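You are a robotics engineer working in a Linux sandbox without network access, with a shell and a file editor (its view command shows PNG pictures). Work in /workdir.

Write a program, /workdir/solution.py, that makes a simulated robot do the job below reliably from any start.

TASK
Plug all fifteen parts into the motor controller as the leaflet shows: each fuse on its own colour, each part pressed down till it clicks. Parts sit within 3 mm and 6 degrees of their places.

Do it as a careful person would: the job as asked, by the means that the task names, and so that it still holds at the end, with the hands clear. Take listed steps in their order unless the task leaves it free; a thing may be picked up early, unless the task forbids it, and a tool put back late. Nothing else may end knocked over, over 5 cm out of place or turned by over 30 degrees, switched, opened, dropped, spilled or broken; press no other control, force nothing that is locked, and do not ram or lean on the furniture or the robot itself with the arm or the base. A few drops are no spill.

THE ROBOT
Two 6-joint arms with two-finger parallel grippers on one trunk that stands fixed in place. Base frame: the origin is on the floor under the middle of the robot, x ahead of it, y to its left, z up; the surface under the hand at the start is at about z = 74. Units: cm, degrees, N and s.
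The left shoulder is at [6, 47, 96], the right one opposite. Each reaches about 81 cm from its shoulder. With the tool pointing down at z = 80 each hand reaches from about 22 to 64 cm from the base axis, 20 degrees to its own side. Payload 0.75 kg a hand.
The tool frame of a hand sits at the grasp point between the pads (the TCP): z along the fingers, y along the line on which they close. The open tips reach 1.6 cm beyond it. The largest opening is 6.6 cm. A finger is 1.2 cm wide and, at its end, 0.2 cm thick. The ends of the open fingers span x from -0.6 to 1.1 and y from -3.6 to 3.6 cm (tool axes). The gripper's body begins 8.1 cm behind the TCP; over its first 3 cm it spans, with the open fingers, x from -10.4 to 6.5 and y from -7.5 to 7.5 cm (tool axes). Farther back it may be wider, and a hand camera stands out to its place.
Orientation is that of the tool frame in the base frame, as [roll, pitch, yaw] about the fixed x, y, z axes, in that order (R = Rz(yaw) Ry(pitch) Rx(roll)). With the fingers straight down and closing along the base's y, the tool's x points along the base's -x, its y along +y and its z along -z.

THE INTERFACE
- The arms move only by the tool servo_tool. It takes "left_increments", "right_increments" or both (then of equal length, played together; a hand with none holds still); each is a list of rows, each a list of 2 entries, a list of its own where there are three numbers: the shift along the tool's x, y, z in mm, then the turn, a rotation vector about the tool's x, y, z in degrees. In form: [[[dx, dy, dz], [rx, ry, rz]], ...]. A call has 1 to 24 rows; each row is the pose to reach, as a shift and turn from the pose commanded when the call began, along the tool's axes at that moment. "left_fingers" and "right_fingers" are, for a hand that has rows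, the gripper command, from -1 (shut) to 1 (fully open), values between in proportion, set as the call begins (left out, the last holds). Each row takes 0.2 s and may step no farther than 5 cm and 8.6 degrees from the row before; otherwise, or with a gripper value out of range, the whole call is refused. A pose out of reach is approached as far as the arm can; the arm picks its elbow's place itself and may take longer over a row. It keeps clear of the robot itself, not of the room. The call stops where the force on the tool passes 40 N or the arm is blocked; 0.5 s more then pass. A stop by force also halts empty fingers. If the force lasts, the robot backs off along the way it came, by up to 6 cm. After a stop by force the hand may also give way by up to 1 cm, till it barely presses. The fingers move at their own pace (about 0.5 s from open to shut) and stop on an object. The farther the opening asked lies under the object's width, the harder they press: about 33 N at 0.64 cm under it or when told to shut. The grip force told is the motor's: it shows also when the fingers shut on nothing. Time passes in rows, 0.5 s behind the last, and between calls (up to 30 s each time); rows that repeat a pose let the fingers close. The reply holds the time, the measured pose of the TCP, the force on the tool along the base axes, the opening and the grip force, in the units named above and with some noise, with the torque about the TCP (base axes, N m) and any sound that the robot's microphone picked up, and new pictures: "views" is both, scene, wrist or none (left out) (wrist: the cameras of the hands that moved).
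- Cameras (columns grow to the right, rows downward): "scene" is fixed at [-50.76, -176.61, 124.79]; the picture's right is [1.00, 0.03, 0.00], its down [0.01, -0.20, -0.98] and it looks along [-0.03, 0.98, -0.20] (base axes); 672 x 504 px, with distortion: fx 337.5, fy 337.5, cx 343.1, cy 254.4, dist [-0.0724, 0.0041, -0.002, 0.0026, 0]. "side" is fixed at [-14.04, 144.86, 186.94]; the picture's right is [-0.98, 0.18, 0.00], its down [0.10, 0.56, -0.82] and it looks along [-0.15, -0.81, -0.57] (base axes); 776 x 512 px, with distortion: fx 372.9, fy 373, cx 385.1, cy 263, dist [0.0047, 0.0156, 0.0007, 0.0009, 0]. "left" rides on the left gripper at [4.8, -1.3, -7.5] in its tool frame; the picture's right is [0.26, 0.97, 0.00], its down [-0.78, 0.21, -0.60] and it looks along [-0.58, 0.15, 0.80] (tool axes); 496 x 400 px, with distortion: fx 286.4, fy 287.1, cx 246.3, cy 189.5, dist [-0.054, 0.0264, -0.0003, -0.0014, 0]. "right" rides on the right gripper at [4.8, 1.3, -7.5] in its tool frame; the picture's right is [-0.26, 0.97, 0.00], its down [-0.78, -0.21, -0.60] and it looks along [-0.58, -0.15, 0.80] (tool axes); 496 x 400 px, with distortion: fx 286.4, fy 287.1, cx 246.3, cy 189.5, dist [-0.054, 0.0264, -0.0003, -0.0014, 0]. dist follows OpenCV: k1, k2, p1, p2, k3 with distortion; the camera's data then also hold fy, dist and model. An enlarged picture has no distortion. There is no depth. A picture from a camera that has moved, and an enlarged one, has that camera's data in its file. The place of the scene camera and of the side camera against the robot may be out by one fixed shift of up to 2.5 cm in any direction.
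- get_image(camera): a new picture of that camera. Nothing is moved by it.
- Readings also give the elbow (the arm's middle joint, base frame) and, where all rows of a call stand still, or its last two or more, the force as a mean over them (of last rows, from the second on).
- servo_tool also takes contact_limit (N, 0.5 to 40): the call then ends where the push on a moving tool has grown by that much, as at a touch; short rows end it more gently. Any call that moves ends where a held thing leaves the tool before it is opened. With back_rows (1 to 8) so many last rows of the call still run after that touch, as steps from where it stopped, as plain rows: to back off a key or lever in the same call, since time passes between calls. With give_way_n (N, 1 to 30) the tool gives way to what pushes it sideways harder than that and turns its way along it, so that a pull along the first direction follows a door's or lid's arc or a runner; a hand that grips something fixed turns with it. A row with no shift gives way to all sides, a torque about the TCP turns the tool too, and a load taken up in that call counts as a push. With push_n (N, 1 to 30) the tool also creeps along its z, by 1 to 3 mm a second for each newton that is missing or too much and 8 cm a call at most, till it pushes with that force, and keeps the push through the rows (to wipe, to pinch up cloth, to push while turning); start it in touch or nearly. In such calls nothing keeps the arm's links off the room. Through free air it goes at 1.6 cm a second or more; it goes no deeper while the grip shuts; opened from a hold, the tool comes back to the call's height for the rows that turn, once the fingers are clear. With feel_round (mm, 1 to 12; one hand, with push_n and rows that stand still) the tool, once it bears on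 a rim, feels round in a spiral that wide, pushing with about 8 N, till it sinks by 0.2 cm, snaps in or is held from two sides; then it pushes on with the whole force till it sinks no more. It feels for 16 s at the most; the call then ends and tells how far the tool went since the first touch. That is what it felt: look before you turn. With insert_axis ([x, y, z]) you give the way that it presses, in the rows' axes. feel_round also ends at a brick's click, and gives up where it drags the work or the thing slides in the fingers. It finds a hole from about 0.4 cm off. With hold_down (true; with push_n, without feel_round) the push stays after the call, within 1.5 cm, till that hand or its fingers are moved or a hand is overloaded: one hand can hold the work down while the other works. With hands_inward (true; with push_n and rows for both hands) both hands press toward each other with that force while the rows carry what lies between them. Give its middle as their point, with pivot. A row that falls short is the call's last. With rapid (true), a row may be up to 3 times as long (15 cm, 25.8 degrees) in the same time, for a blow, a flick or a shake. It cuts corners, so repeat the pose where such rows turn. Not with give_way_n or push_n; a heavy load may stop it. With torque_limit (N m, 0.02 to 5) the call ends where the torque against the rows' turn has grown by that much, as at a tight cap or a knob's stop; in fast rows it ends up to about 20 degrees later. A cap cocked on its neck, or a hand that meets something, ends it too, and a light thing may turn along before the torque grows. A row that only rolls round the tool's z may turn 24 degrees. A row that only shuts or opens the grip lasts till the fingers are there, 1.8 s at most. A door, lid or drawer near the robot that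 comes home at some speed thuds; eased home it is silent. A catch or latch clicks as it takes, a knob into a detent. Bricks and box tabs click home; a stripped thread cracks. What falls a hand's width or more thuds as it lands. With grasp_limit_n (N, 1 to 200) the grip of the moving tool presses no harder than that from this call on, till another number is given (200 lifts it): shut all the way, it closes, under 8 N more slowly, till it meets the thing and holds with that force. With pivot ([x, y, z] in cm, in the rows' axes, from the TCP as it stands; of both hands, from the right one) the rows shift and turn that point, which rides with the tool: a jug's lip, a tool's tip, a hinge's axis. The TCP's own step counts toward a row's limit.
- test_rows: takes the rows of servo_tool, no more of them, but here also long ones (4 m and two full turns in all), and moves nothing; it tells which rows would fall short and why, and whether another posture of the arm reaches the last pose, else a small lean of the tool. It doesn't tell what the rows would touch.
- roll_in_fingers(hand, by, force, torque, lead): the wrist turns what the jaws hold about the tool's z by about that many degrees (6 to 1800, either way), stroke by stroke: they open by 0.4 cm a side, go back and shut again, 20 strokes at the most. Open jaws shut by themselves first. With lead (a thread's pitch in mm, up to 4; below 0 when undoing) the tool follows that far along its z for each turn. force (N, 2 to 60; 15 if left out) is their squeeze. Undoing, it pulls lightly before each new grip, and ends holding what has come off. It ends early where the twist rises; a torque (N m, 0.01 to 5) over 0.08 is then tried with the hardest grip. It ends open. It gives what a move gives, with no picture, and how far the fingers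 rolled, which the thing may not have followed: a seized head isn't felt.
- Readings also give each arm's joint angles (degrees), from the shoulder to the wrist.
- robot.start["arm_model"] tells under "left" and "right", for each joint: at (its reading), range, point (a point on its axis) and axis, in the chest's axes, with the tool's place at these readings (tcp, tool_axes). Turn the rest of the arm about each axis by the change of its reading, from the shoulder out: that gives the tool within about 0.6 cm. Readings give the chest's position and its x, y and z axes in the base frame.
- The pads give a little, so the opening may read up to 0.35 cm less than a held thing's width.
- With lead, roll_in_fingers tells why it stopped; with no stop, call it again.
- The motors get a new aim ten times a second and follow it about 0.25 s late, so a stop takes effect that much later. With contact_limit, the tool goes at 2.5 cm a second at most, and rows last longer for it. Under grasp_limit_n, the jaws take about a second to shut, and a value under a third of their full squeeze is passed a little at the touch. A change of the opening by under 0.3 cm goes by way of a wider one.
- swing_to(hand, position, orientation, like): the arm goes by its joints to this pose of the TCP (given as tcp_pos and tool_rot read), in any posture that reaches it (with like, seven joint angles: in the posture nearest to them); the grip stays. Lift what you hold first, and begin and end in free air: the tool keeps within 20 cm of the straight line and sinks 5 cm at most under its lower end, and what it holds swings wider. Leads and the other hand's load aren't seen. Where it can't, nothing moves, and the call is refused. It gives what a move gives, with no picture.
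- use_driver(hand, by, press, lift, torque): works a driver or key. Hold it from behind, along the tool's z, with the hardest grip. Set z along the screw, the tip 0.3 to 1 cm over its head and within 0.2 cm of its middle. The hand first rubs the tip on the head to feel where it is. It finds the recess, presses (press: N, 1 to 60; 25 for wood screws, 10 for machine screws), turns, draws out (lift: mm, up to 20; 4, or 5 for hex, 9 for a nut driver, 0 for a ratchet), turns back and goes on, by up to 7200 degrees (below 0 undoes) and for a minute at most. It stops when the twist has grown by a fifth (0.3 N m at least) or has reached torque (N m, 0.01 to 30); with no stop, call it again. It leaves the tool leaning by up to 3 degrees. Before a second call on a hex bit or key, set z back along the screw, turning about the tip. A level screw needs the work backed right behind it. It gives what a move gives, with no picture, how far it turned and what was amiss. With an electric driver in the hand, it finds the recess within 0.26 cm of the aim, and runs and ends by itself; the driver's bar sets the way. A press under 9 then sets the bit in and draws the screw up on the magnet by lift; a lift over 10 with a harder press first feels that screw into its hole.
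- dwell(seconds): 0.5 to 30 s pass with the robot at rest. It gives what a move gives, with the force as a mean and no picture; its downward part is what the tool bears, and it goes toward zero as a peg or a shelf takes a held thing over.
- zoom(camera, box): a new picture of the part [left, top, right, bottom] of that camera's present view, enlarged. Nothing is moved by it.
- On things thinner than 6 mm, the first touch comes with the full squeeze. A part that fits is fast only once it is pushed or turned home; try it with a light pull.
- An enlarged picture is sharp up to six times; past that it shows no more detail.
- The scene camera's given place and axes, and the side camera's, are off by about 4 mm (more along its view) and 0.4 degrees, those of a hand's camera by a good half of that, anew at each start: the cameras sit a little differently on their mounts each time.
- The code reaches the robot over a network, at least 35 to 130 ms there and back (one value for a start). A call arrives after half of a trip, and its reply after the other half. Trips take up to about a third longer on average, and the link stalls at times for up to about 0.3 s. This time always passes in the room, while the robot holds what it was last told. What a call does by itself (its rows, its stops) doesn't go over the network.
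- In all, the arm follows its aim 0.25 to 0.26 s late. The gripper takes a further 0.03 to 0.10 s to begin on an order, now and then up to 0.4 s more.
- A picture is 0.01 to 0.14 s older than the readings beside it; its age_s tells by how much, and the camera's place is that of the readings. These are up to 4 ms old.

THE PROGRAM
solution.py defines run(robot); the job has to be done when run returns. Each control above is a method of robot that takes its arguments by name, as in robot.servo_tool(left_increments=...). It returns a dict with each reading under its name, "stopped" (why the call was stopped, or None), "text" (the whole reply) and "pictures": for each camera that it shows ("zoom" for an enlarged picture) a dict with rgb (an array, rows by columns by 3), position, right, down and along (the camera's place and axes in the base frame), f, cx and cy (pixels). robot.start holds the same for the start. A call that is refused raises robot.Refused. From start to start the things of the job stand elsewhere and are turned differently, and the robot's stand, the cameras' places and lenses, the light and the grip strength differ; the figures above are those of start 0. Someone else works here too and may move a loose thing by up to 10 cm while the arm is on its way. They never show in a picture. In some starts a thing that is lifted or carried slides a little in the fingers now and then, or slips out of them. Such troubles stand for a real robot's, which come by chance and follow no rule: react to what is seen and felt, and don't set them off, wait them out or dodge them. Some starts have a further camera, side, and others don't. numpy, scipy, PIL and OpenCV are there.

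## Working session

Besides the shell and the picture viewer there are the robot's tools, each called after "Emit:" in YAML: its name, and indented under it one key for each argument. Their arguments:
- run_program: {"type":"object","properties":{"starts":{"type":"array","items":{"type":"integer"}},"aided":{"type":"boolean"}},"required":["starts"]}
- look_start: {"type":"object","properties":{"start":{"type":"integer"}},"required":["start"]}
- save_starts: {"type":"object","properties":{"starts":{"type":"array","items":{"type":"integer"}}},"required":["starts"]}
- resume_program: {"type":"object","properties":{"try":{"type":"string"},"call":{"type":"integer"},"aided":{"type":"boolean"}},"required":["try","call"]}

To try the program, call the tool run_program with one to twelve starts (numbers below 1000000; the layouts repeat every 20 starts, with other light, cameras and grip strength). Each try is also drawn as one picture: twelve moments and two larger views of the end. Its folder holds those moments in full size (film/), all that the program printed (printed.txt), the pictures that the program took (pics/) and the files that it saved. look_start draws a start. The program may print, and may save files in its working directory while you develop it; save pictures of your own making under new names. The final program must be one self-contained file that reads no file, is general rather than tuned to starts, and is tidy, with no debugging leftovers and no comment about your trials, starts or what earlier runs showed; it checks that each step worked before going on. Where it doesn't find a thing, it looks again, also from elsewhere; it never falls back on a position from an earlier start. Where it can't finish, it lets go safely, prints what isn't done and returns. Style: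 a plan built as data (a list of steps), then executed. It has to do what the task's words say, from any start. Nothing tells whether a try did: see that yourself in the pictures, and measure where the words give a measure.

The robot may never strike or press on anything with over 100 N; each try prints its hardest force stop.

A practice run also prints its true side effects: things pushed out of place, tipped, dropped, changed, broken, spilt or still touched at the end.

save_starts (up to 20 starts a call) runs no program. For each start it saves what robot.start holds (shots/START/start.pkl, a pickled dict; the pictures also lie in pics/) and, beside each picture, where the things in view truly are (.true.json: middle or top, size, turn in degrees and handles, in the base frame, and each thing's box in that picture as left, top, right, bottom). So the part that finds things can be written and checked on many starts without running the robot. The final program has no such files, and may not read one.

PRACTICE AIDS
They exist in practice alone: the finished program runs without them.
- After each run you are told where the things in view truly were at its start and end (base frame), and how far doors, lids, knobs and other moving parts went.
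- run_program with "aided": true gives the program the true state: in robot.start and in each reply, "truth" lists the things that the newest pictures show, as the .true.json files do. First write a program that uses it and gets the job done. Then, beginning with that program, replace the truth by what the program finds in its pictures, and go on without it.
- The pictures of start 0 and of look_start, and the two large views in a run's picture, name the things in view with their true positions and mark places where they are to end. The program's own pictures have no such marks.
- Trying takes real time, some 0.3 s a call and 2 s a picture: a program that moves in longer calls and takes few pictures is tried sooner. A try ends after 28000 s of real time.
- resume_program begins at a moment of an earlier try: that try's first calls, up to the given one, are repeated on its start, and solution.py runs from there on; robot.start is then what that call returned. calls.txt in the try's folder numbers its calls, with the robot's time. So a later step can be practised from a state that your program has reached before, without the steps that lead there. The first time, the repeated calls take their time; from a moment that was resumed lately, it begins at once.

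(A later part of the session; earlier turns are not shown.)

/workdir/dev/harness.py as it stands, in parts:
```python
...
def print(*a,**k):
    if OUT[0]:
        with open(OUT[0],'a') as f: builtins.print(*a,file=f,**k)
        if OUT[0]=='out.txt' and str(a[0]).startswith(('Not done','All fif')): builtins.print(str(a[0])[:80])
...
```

```bash
cd /workdir && cat src/f_grasps.py; cat dev/lastpics.py; cat dev/spin.py; cat dev/e15.py; cat dev/mk.sh
```

```text
# ---------------------------------------------------------------------------
# Grasps
# ---------------------------------------------------------------------------

TIP_Z, TIP_X = 1.6, (-0.11, 0.89)
FINGER_ROOM, ROOM_AT_SOCKET, TIP_GAP = 1.6, 0.9, 0.2
STEEPEST = 57
DETOUR = 8


@dataclass(frozen=True)
class Leeway:
    """How a part is approached: the fingers' spare opening, how much of the usual gaps they may give up,
    and how far below the part's top they may reach."""
    room: float = FINGER_ROOM
    slack: float = 0.0
    depth: float = np.inf


ROOMY, TIGHT, CRAMPED = Leeway(), Leeway(0.9, 0.1, 1.1), Leeway(0.7, 0.25, 0.6)


def hand_points(opening):
    """Points on the hand's outside, in the tool frame, and the gap that each has to keep."""
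    fingers = [(x, side * (opening / 2 + y), TIP_Z - 6 * s) for s in np.linspace(0, 1, 13) for side in (1, -1)
               for x in np.linspace(TIP_X[0] - 2.1 * s, TIP_X[1] + 1.5 * s, 4) for y in (0.55 * s, 0.15 + 2.5 * s)]
    camera = [(x, y, z) for x, z in ((2.9, -4.8), (5.8, -6.8)) for y in np.linspace(-3, 3, 7)]
    body = [(x, y, -8.1) for x in np.linspace(-10.4, 6.5, 12) for y in np.linspace(-7.5, 7.5, 13)]
    points = np.array(fingers + camera + body)
    return points, np.minimum(0.1 * (TIP_Z - points[:, 2]), 0.6) - 0.05


class Grasp:
    """A way for a hand to hold a part: at a band, across a direction, with the tool leaning from the part's top."""

    def __init__(self, hand, kind, band, yaw, tilt, leeway=ROOMY):
        self.hand, self.kind, self.band, self.yaw, self.tilt, self.leeway = hand, kind, band, yaw, tilt, leeway
        self.tool = shift(z=np.mean(band)) @ pointing(yaw, tilt) @ shift(-np.mean(TIP_X), 0, -1)

    @property
    def points(self):
        """The part's corners within the band."""
        points = self.kind.shape.points
        return points[np.abs(points[:, 2] - np.mean(self.band)) < np.ptp(self.band) / 2 + 0.01]

    @property
    def width(self):
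        return np.ptp(self.points @ self.tool[:3, 1])

    def cost(self, place):
        """How awkward this grasp is with the part at a place; infinite if it is impossible."""
        tool = place @ self.tool
        lean = np.arccos(np.clip(-tool[2, 2], -1, 1)) / DEG
        if lean > STEEPEST or abs(tool[2, 1]) > 0.6:
            return np.inf
        unusual = 2 * (self.yaw % (45 if self.kind is KNOB else 180) != 0) + 3 * self.kind.bands.index(self.band)
        crossing = 1.6 * abs(tool[1, 2]) + 1.4 * self.hand.sign * tool[1, 2]
        return (((lean - 25) / 18) ** 2 + 20 * tool[2, 1] ** 2 + 2 * (tool[2, 0] > 0) + unusual + crossing
                + max(self.hand.strain(tool), self.hand.strain(shift(z=3) @ tool)))

    def _ledges(self, attitude):
        """Points on what stands out beyond the band, in the tool's axes."""
        shape = self.kind.shape
        points = apply(inverse(attitude), np.linspace(shape.points, shape.points[shape.next], 5).reshape(-1, 3))
        return np.unique(np.round(points[np.abs(points[:, 1]) > self.width / 2 + 0.15] * [1, 0, 1], 1), axis=0)

    def fit(self, bench, places, plugging):
        """Slide the fingers to where they hold most of the part. Tells whether they hold enough of it."""
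        is_flat = self.yaw % 90 == 0 and self.kind is not KNOB
        half = is_flat * np.ptp(self.points @ turn("z", self.yaw)[:3, 0]) / 2
        along, up = (grid.ravel() for grid in np.meshgrid(np.linspace(-1, 1, 21), np.linspace(*self.band, 7)))
        attitude = pointing(self.yaw, self.tilt)
        contacts = apply(inverse(attitude) @ turn("z", self.yaw), np.c_[along * half, 0 * along, up])
        steps = np.arange(-1.5, 1.51, 0.05)
        slides = np.stack(np.meshgrid(steps, [0], steps), -1).reshape(-1, 3) + (inverse(attitude) @ self.tool)[:3, 3]
        x, _, z = np.moveaxis(contacts - slides[:, None], -1, 0)
        inset = np.minimum(0.55 - np.abs(x - np.mean(TIP_X)), np.minimum(z, TIP_Z - z))
        overlap = np.clip(0.5 + inset / 0.3, 0, 1) @ (1 - 0.3 * along ** 2) / len(along)
        x, _, z = np.moveaxis(self._ledges(attitude) - slides[:, None], -1, 0)
        overlap[np.any((z < TIP_Z + 0.2) & (np.abs(x - np.mean(TIP_X)) < 0.65 + 0.3 * (TIP_Z - z)), 1)] = 0
        floors = [(place, bench.surface(apply(place, self.kind.middle)) + TIP_GAP) for place in places]
        floors.append((places[0], apply(places[0], self.kind.shape.points)[:, 2].max() - self.leeway.depth))
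        if plugging:
            floors.append((np.eye(4), max(self.kind.floor, self.band[0] * (self.yaw % 180 == 90))))
        for frame, floor in floors:
            for corner in TIP_X:
                overlap[apply(frame @ attitude, slides + [corner, 0, TIP_Z])[:, 2] < floor - 0.02] = 0
        self.tool = attitude @ shift(*slides[np.argmax(overlap)])
        return overlap.max() > 0.1 and (self.band == self.kind.bands[0] or not plugging)

    def clear(self, bench, part, place, leeway):
        points, needs = hand_points(self.width + leeway.room)
        return np.all(bench.gaps(apply(place @ self.tool, points), part) > needs - leeway.slack)

    def works(self, bench, part, start, goal, plugging):
        return (self.fit(bench, [start] if plugging else [start, goal], plugging)
                and self.clear(bench, part, start, self.leeway)
                and self.clear(bench, part, goal, Leeway(ROOM_AT_SOCKET if plugging else FINGER_ROOM)))


class Hold(Grasp):
    """The grasp that a hand has on its part now."""

    def __init__(self, hand):
        super().__init__(hand, hand.part.kind, hand.band, 0, 0)
        self.tool = inverse(hand.in_hand)

    def is_square(self):
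        """Whether the fingers lie on the part as they should for plugging it in."""
        nearest = max(abs(self.tool[:3, 1] @ turn("z", hold)[:3, 1]) for hold in self.kind.holds)
        lowest = min(apply(self.tool, [corner, 0, TIP_Z])[2] for corner in TIP_X)
        return nearest > np.cos(9 * DEG) and lowest > self.kind.floor - 0.6 and self.band == self.kind.bands[0]

    def works(self, bench, part, start, goal, plugging):
        return (self.clear(bench, part, goal, Leeway(ROOM_AT_SOCKET if plugging else FINGER_ROOM, slack=0.4))
                and (self.is_square() or not plugging))


@dataclass
class Move:
    """A grasp, and the place to which it takes a part."""
    cost: float = np.inf
    grasp: Grasp = None
    place: np.ndarray = None
    plugging: bool = False


def cheapest(moves):
    return min(moves, key=lambda move: move.cost, default=Move())


def grasps_at(hands, kind, place, leeway=ROOMY):
    """The grasps that are possible with the part at a place, each with its cost."""
    ways = [(hold + flip, tilt) for hold in kind.holds for flip in (0, 180) for tilt in range(-175, 181, 5)]
    ways = [way for way in ways if (place @ pointing(*way))[2, 2] < -np.cos(STEEPEST * DEG)]
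    grasps = [Grasp(hand, kind, band, *way, leeway) for way in ways for hand in hands for band in kind.bands]
    costs = [grasp.cost(place) for grasp in grasps]
    return [(cost, grasp) for cost, grasp in zip(costs, grasps) if cost < np.inf]


def best_move(bench, part, start, options, goal, plugging):
    """Of the grasps at a start, the best that also works at a goal."""
    moves = [Move(cost + grasp.cost(goal), copy(grasp), goal, plugging) for cost, grasp in options]
    for move in sorted(moves, key=lambda move: move.cost):
        if move.cost < np.inf and move.grasp.works(bench, part, start, goal, plugging):
            return move
    return Move()


def plugging_move(bench, part, start, options, socket):
    """A part goes in the way round that it was packed. A stray that fits both ways may be reversed at need."""
    moves = [best_move(bench, part, start, options, socket.seat, True)]
    if part.strayed and 180 in part.kind.twins:
        dearer = [(cost + 3 * DETOUR, grasp) for cost, grasp in options]
        moves.append(best_move(bench, part, start, dearer, socket.seat @ turn("z", 180), True))
    return cheapest(moves)


def parking_move(bench, part, options, socket):
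    """The best way to put a part down for the grasp that plugs it in; failing that, a way by two such stops."""
    kind, spot = part.kind, bench.free_spot(part)
    as_it_lies = (pose(part.pose[:3, :3]),) if part.strayed and part.pose is not None else ()
    places = [bench.resting(kind, spot, turn("z", yaw) @ attitude)
              for attitude in kind.rests + as_it_lies for yaw in range(0, 360, 30)]
    stops = [(place, grasps_at(bench.hands, kind, place)) for place in places]
    costs = [plugging_move(bench, part, *stop, socket).cost for stop in stops]

    def to_last_stops(start, grasps):
        for place, onward in zip(places, costs):
            if onward < np.inf:
                move = best_move(bench, part, start, grasps, place, False)
                yield Move(move.cost + DETOUR * (2 - place[2, 2]) + onward, move.grasp, place)

    best = cheapest(to_last_stops(part.pose, options))
    if not best.grasp:
        moves = [best_move(bench, part, part.pose, options, place, False) for place in places]
        for move, stop in sorted(zip(moves, stops), key=lambda entry: entry[0].cost):
            if move.grasp and any(onward.grasp for onward in to_last_stops(*stop)):
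                return Move(move.cost + 5 * DETOUR, move.grasp, move.place)
    return best


def next_move(bench, part, options, socket, may_plug=True):
    """How to take a part, and where to: its socket, or a spot from which it can get there better."""
    move = plugging_move(bench, part, part.pose, options, socket) if may_plug else Move()
    if move.cost > DETOUR:
        move = cheapest([move, parking_move(bench, part, options, socket)])
    return move
import sys,glob,cv2,numpy as np
d=sys.argv[1]; a,b=int(sys.argv[2]),int(sys.argv[3])
calls=[int(l.split()[0]) for l in open(d+'/calls.txt') if l.split()[-1]=='zoom']
fs=sorted(glob.glob(d+'/pics/*_zoom.png'),key=lambda f:int(f.split('/')[-1].split('_')[0]))
print(len(calls),len(fs)); ims=[]
for c,f in zip(calls,fs):
    if a<=c<=b:
        im=np.ascontiguousarray((255*(cv2.imread(f)/255)**.7).astype(np.uint8)[::-1,::-1]); im=cv2.resize(im,(400,322)); cv2.putText(im,str(c),(4,16),0,.55,(0,255,255),1); ims.append(im)
while len(ims)%5: ims.append(ims[0]*0)
cv2.imwrite('/tmp/m.png',np.vstack([np.hstack(ims[i:i+5]) for i in range(0,len(ims),5)]))
import sys,glob,pickle,re,numpy as np
for d in sorted(glob.glob('/workdir/runs/%s_start*'%sys.argv[1])):
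    L,_=pickle.load(open(d+'/log.pkl','rb')); txt=open(d+'/out.txt').read()
    marks=[(int(m.group(1)),m.group(2)) for m in re.finditer(r'^(\d+) == (SPEED|TORQUE)',txt,re.M)]+[(len(L),'')]
    for (a,name),(b,_) in zip(marks,marks[1:]):
        at=np.array([63,17,76.8] if name=='SPEED' else [49,-17.3,76.8]); out=[]
        for i in range(a+1,b+1):
            if i>=len(L): break
            n,k,r=L[i]
            if k.get('grasp_limit_n')==200 and out[-1]!='G': out.append('G')
            if k.get('grasp_limit_n')==1: out.append('R')
            if 'snap' in str(r.get('heard')): out.append('C')
            t=[x for x in (r.get('truth') or []) if 'knob' in x['name']]
            t=[x for x in t if (x['centre'][1]>-7.5)==(name=='SPEED')]
            if t:
                v='%g'%(t[0]['yaw']+90)
                if not out or out[-1]!=v: out.append(v)
        print(d.split('start')[1],name[0],' '.join(out))
def experiment(robot):
    w=Worker(robot)
    for s in PLAN[:4]+[s for s in PLAN if s.arguments and s.arguments[0] in ('SPEED','TORQUE')]: attempt(w,s)
def _peek(r,b,h,*a,**k):
    if h.reading('opening')<5: h.picture(h.tool()[:3,3],10)
def _sq(r,b,h): h.picture(h.tool()[:3,3],10)
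wrap(Hand,'squeeze',_sq,lambda h: h.picture(h.tool()[:3,3],10))
#!/bin/bash
cd /workdir; cat src/[a-z]_*.py dev/harness.py "$@" > solution.py; python3 -m py_compile solution.py && rm -rf __pycache__
```

```bash
cd /workdir && ls runs/048_start84 | head; for s in 84 93 95 86 89; do echo == $s; cat runs/048_start$s/printed.txt | head; wc -l runs/048_start$s/calls.txt; done; tail -100 runs/048_start84/calls.txt | cut -c1-200
```

```text
calls.txt
film
film.png
pics
printed.txt
solution.py
== 84
All fifteen parts have clicked home.
779 runs/048_start84/calls.txt
== 93
All fifteen parts have clicked home.
818 runs/048_start93/calls.txt
== 95
All fifteen parts have clicked home.
802 runs/048_start95/calls.txt
== 86
While trying to plug a terminal plug into MOTOR 3: stopped in row 12 (left hand): the held thing left the tool; the commanded pose is now the measured one
While trying to plug a terminal plug into MOTOR 3: there is no way to take the terminal plug
While trying to plug a terminal plug into MOTOR 3: there is no way to take the terminal plug
While trying to plug a terminal plug into MOTOR 3: there is no way to take the terminal plug
While trying to plug a terminal plug into MOTOR 3: a terminal plug is nowhere to be seen
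While trying to plug a terminal plug into MOTOR 3: there is no way to take the terminal plug
While trying to plug a terminal plug into MOTOR 3: there is no way to take the terminal plug
While trying to plug a terminal plug into MOTOR 3: there is no way to take the terminal plug
While trying to plug a terminal plug into MOTOR 3: there is no way to take the terminal plug
While trying to plug a terminal plug into MOTOR 3: a terminal plug is nowhere to be seen
534 runs/048_start86/calls.txt
== 89
While trying to plug a terminal plug into MOTOR 1: the terminal plug did not come up
All fifteen parts have clicked home.
877 runs/048_start89/calls.txt
680 866.6 s zoom
681 868.7 s servo_tool
682 869.7 s servo_tool
683 869.8 s zoom
684 869.9 s zoom
685 872.4 s servo_tool
686 872.5 s zoom
687 872.6 s zoom
688 875.8 s servo_tool
689 877.6 s servo_tool
690 877.7 s zoom
691 877.8 s zoom
692 879.9 s servo_tool
693 881.2 s servo_tool
694 882.7 s servo_tool
695 884.1 s servo_tool
696 884.2 s zoom
697 884.5 s zoom
698 888.5 s servo_tool
699 892.2 s servo_tool
700 892.3 s zoom
701 893.6 s servo_tool
702 893.7 s zoom
703 894.8 s servo_tool
704 895.8 s servo_tool
705 897.2 s servo_tool
706 898.5 s servo_tool
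707 899.6 s servo_tool
708 903.5 s servo_tool
709 906.3 s servo_tool
710 906.4 s zoom
711 906.6 s zoom
712 906.8 s zoom
713 908.5 s servo_tool
714 908.5 s zoom
715 908.6 s zoom
716 910.3 s servo_tool
717 911.3 s servo_tool
718 911.4 s zoom
719 911.5 s zoom
720 913.9 s servo_tool
721 914.0 s zoom
722 914.1 s zoom
723 917.1 s servo_tool
724 919.2 s servo_tool
725 919.3 s zoom
726 919.4 s zoom
727 921.3 s servo_tool
728 922.1 s servo_tool
729 923.6 s servo_tool
730 925.0 s servo_tool
731 925.1 s zoom
732 925.3 s zoom
733 929.5 s servo_tool
734 933.9 s servo_tool
735 934.0 s zoom
736 935.4 s servo_tool
737 935.4 s zoom
738 936.5 s servo_tool
739 937.8 s servo_tool
740 939.0 s servo_tool
741 940.2 s servo_tool
742 941.4 s servo_tool
743 942.9 s servo_tool
744 945.7 s servo_tool
745 948.7 s servo_tool
746 948.8 s zoom
747 949.0 s zoom
748 949.1 s zoom
749 950.9 s servo_tool
750 951.0 s zoom
751 951.1 s zoom
752 952.8 s servo_tool
753 953.8 s servo_tool
754 953.9 s zoom
755 954.0 s zoom
756 956.2 s servo_tool
757 956.3 s zoom
758 956.4 s zoom
759 959.0 s servo_tool
760 960.6 s servo_tool
761 960.7 s zoom
762 960.8 s zoom
763 962.5 s servo_tool
764 963.9 s servo_tool
765 964.9 s servo_tool
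766 966.3 s servo_tool
767 966.4 s zoom
768 966.6 s zoom
769 969.9 s servo_tool
770 973.4 s servo_tool
771 973.5 s zoom
772 976.6 s servo_tool
773 976.7 s zoom
774 979.8 s servo_tool
775 982.2 s servo_tool
776 982.3 s zoom
777 984.8 s servo_tool
778 984.9 s zoom
779 988.0 s servo_tool
```

```bash
cd /workdir && python3 dev/lastpics.py runs/048_start84 698 732 && cp /tmp/m.png /tmp/m84.png && python3 dev/lastpics.py runs/048_start93 730 775 && cp /tmp/m.png /tmp/m93.png
```

```text
327 327
351 351
```

View /tmp/m84.png

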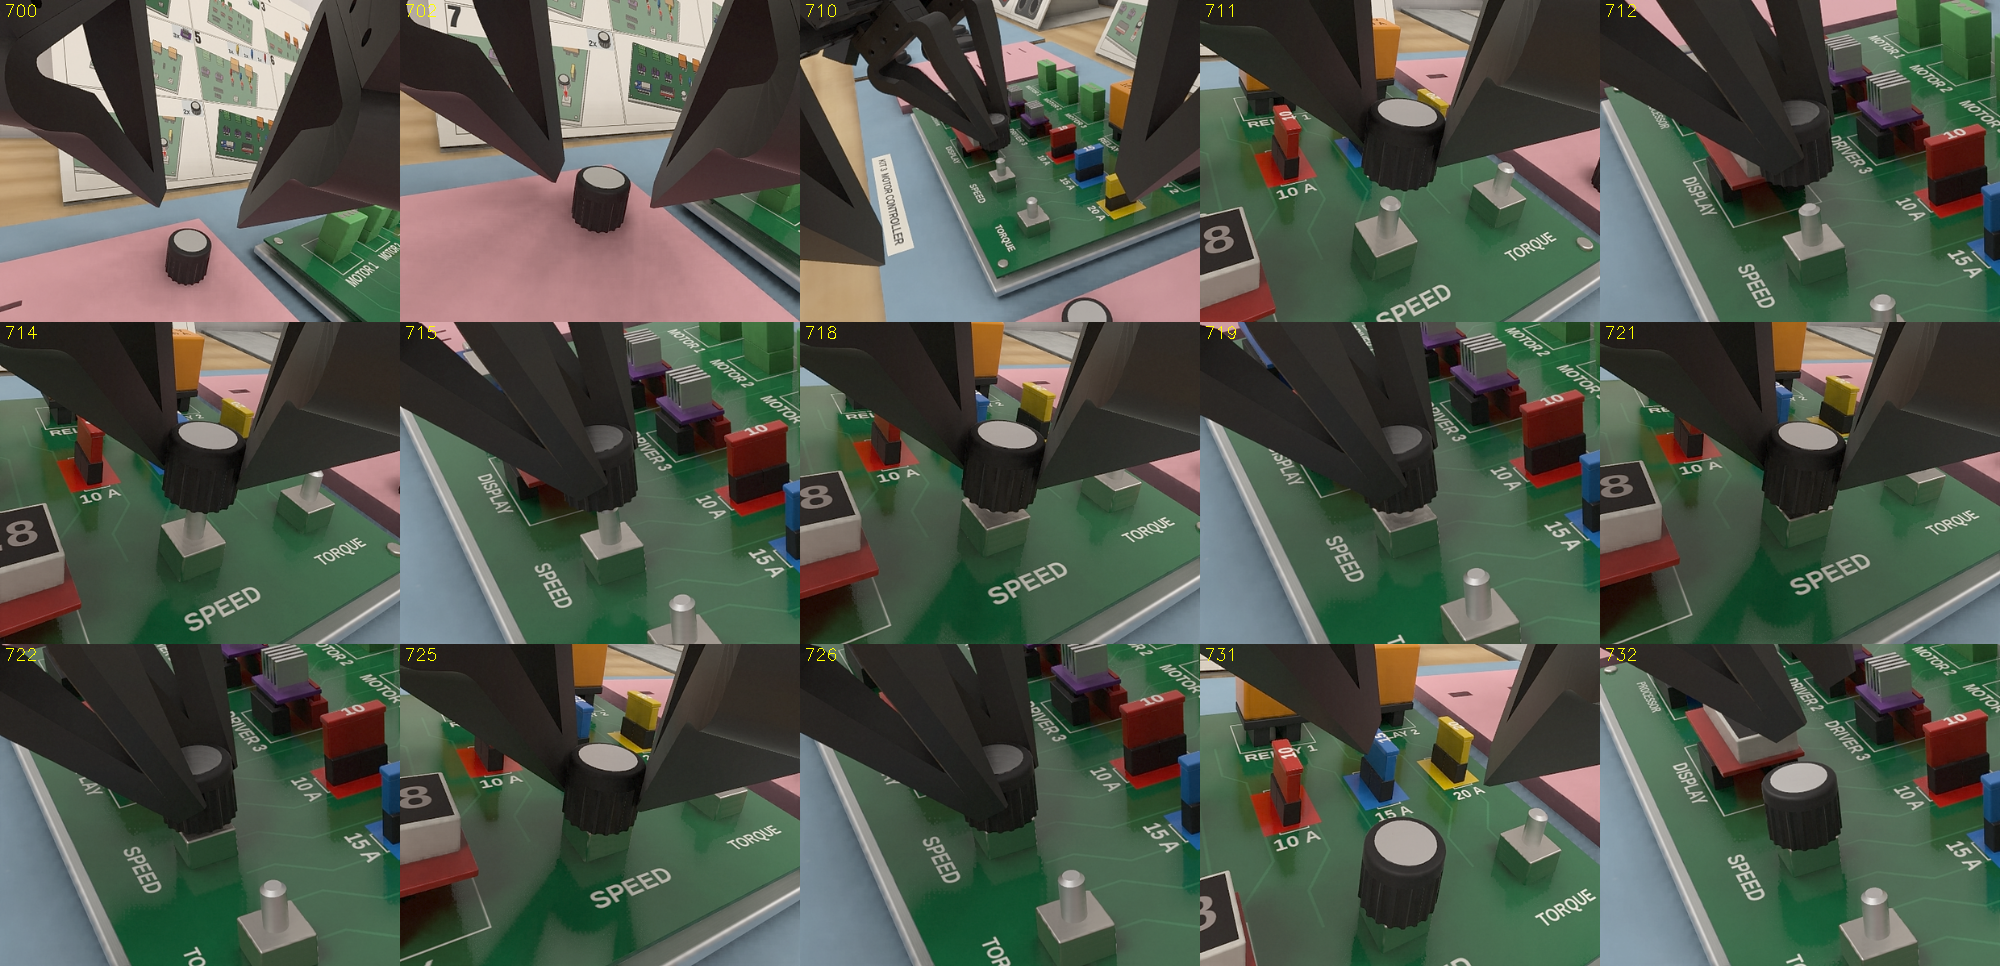

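View /tmp/m93.png

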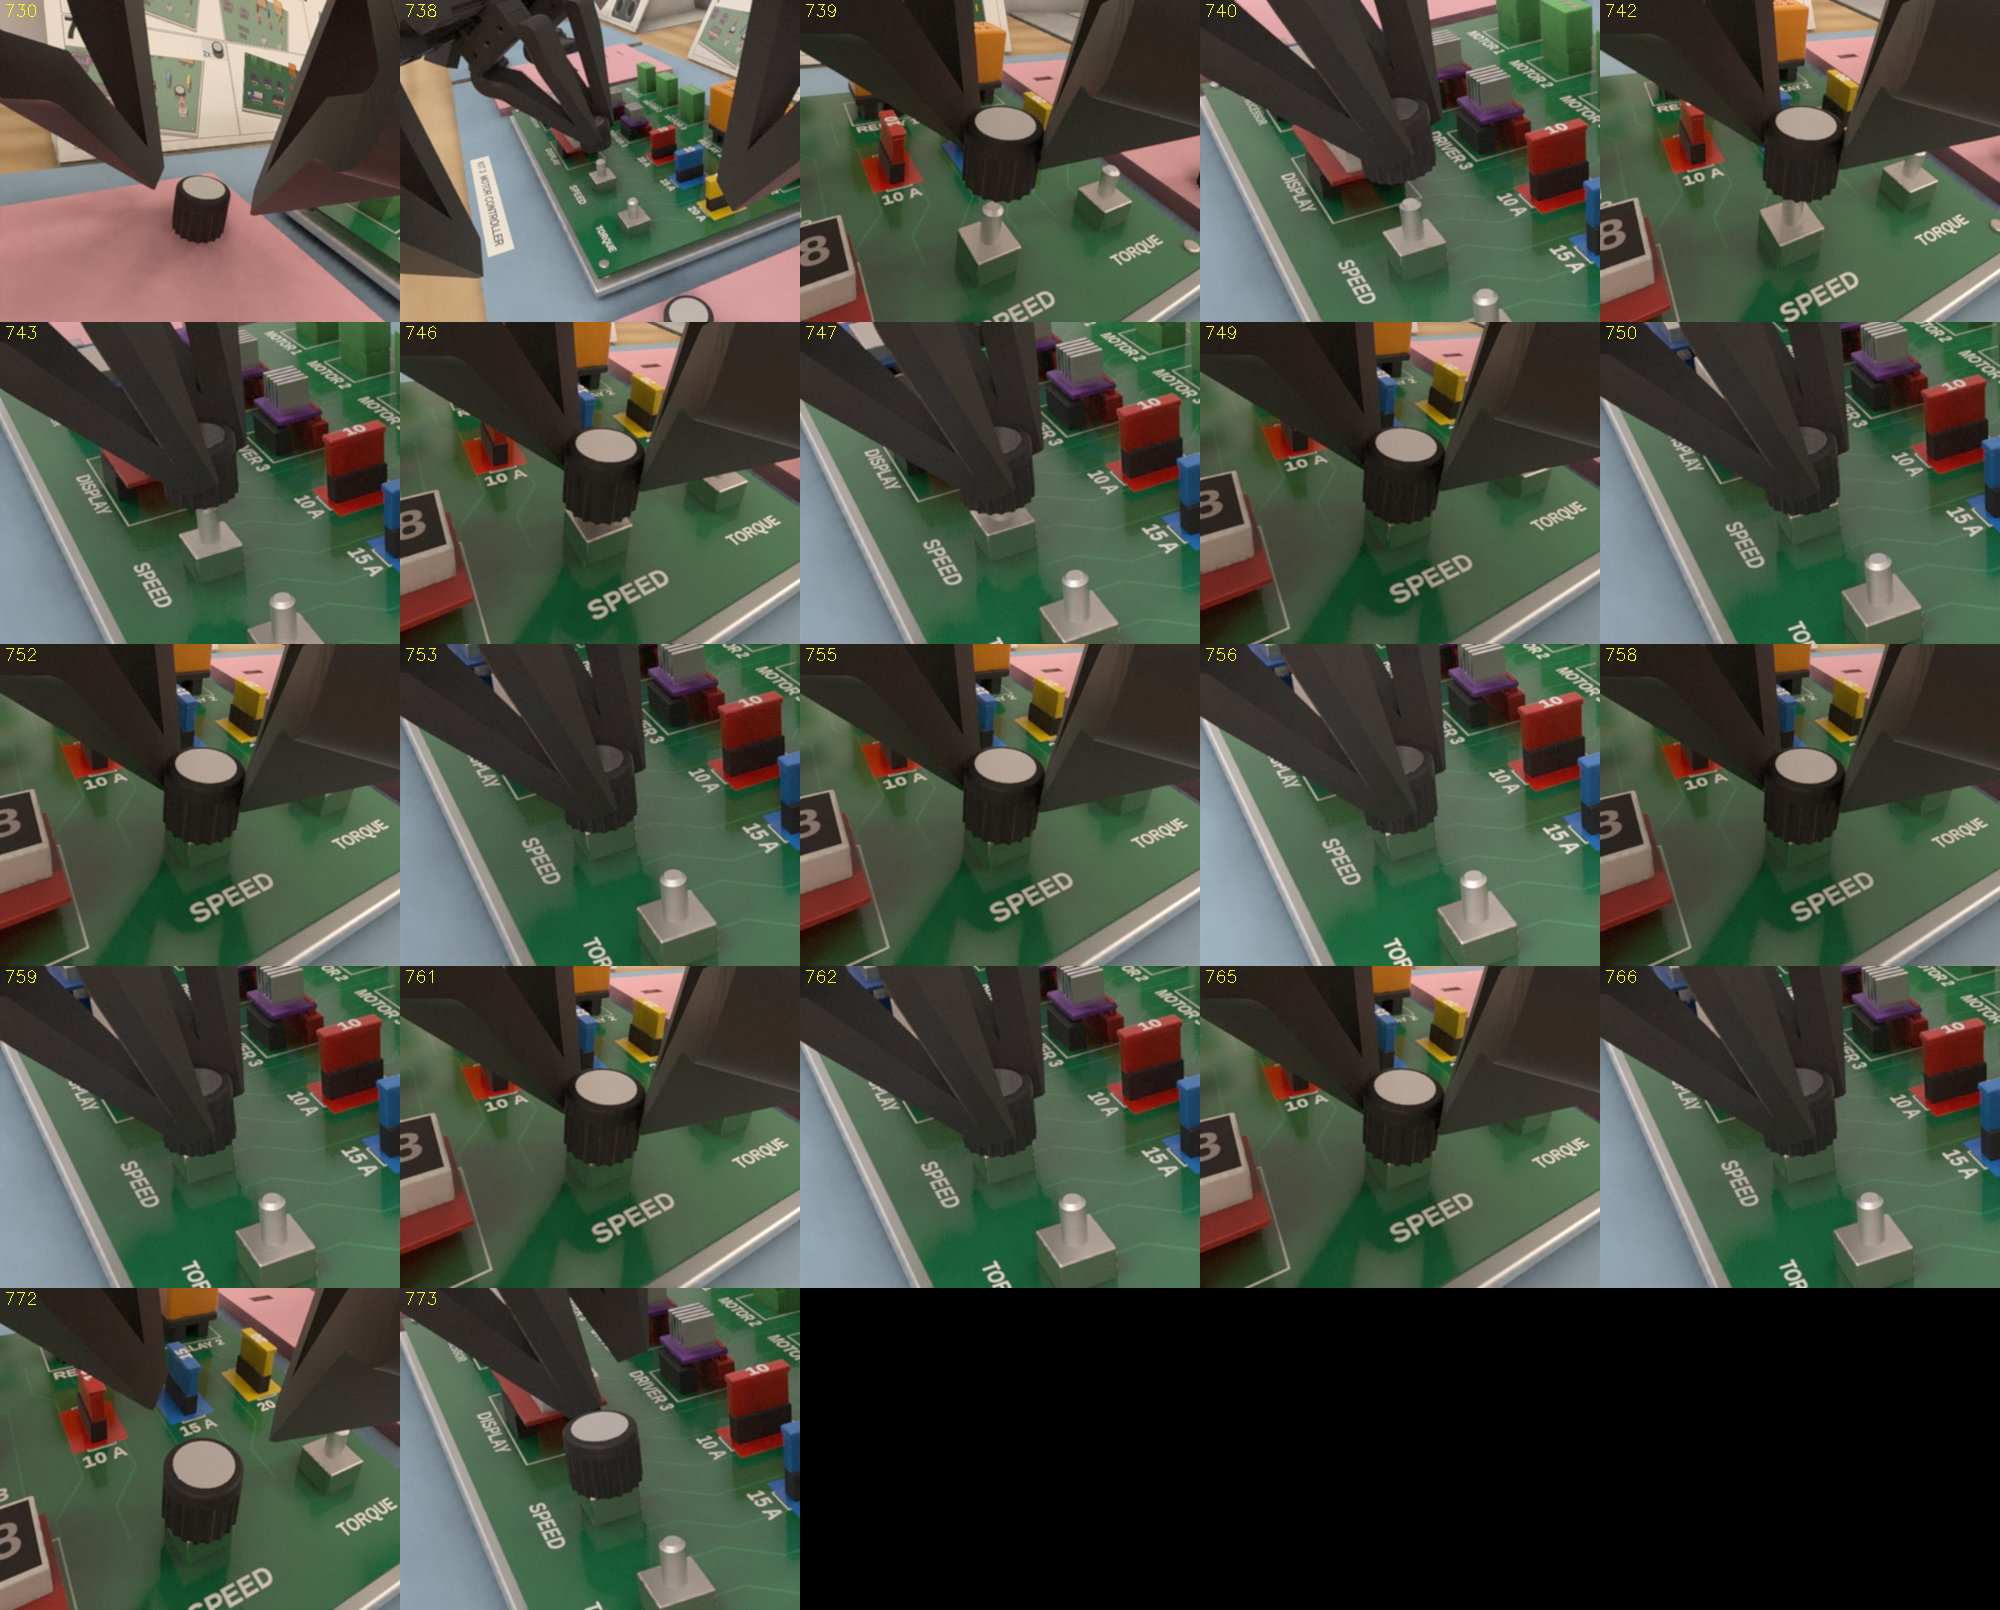

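```bash
cd /workdir && cat > dev/big.py <<'E'
import sys,glob,cv2,numpy as np
ims=[]
for spec in sys.argv[1:]:
    r,s,c=spec.split('/'); d=f'/workdir/runs/{r}_start{s}'
    calls=[int(l.split()[0]) for l in open(d+'/calls.txt') if l.split()[-1]=='zoom']
    fs=sorted(glob.glob(d+'/pics/*_zoom.png'),key=lambda f:int(f.split('/')[-1].split('_')[0]))
    c=int(c); i=calls.index(c) if c>0 else c
    im=np.ascontiguousarray((255*(cv2.imread(fs[i])/255)**.6).astype(np.uint8)[::-1,::-1]); print(im.shape); im=cv2.resize(im,(660,532)); cv2.putText(im,f'{s}/{calls[i]}',(4,16),0,.55,(0,255,255),1); ims.append(im)
while len(ims)%3: ims.append(ims[0]*0)
cv2.imwrite('/tmp/m.png',np.vstack([np.hstack(ims[i:i+3]) for i in range(0,len(ims),3)]))
E
python3 dev/big.py 048/93/766 048/93/772 048/93/773 048/93/-1 048/93/-2 048/93/-5 048/84/726 048/84/731 048/84/732
```

```text
(394, 496, 3)
(394, 496, 3)
(394, 496, 3)
(394, 496, 3)
(394, 496, 3)
(394, 496, 3)
(394, 496, 3)
(394, 496, 3)
(394, 496, 3)
```

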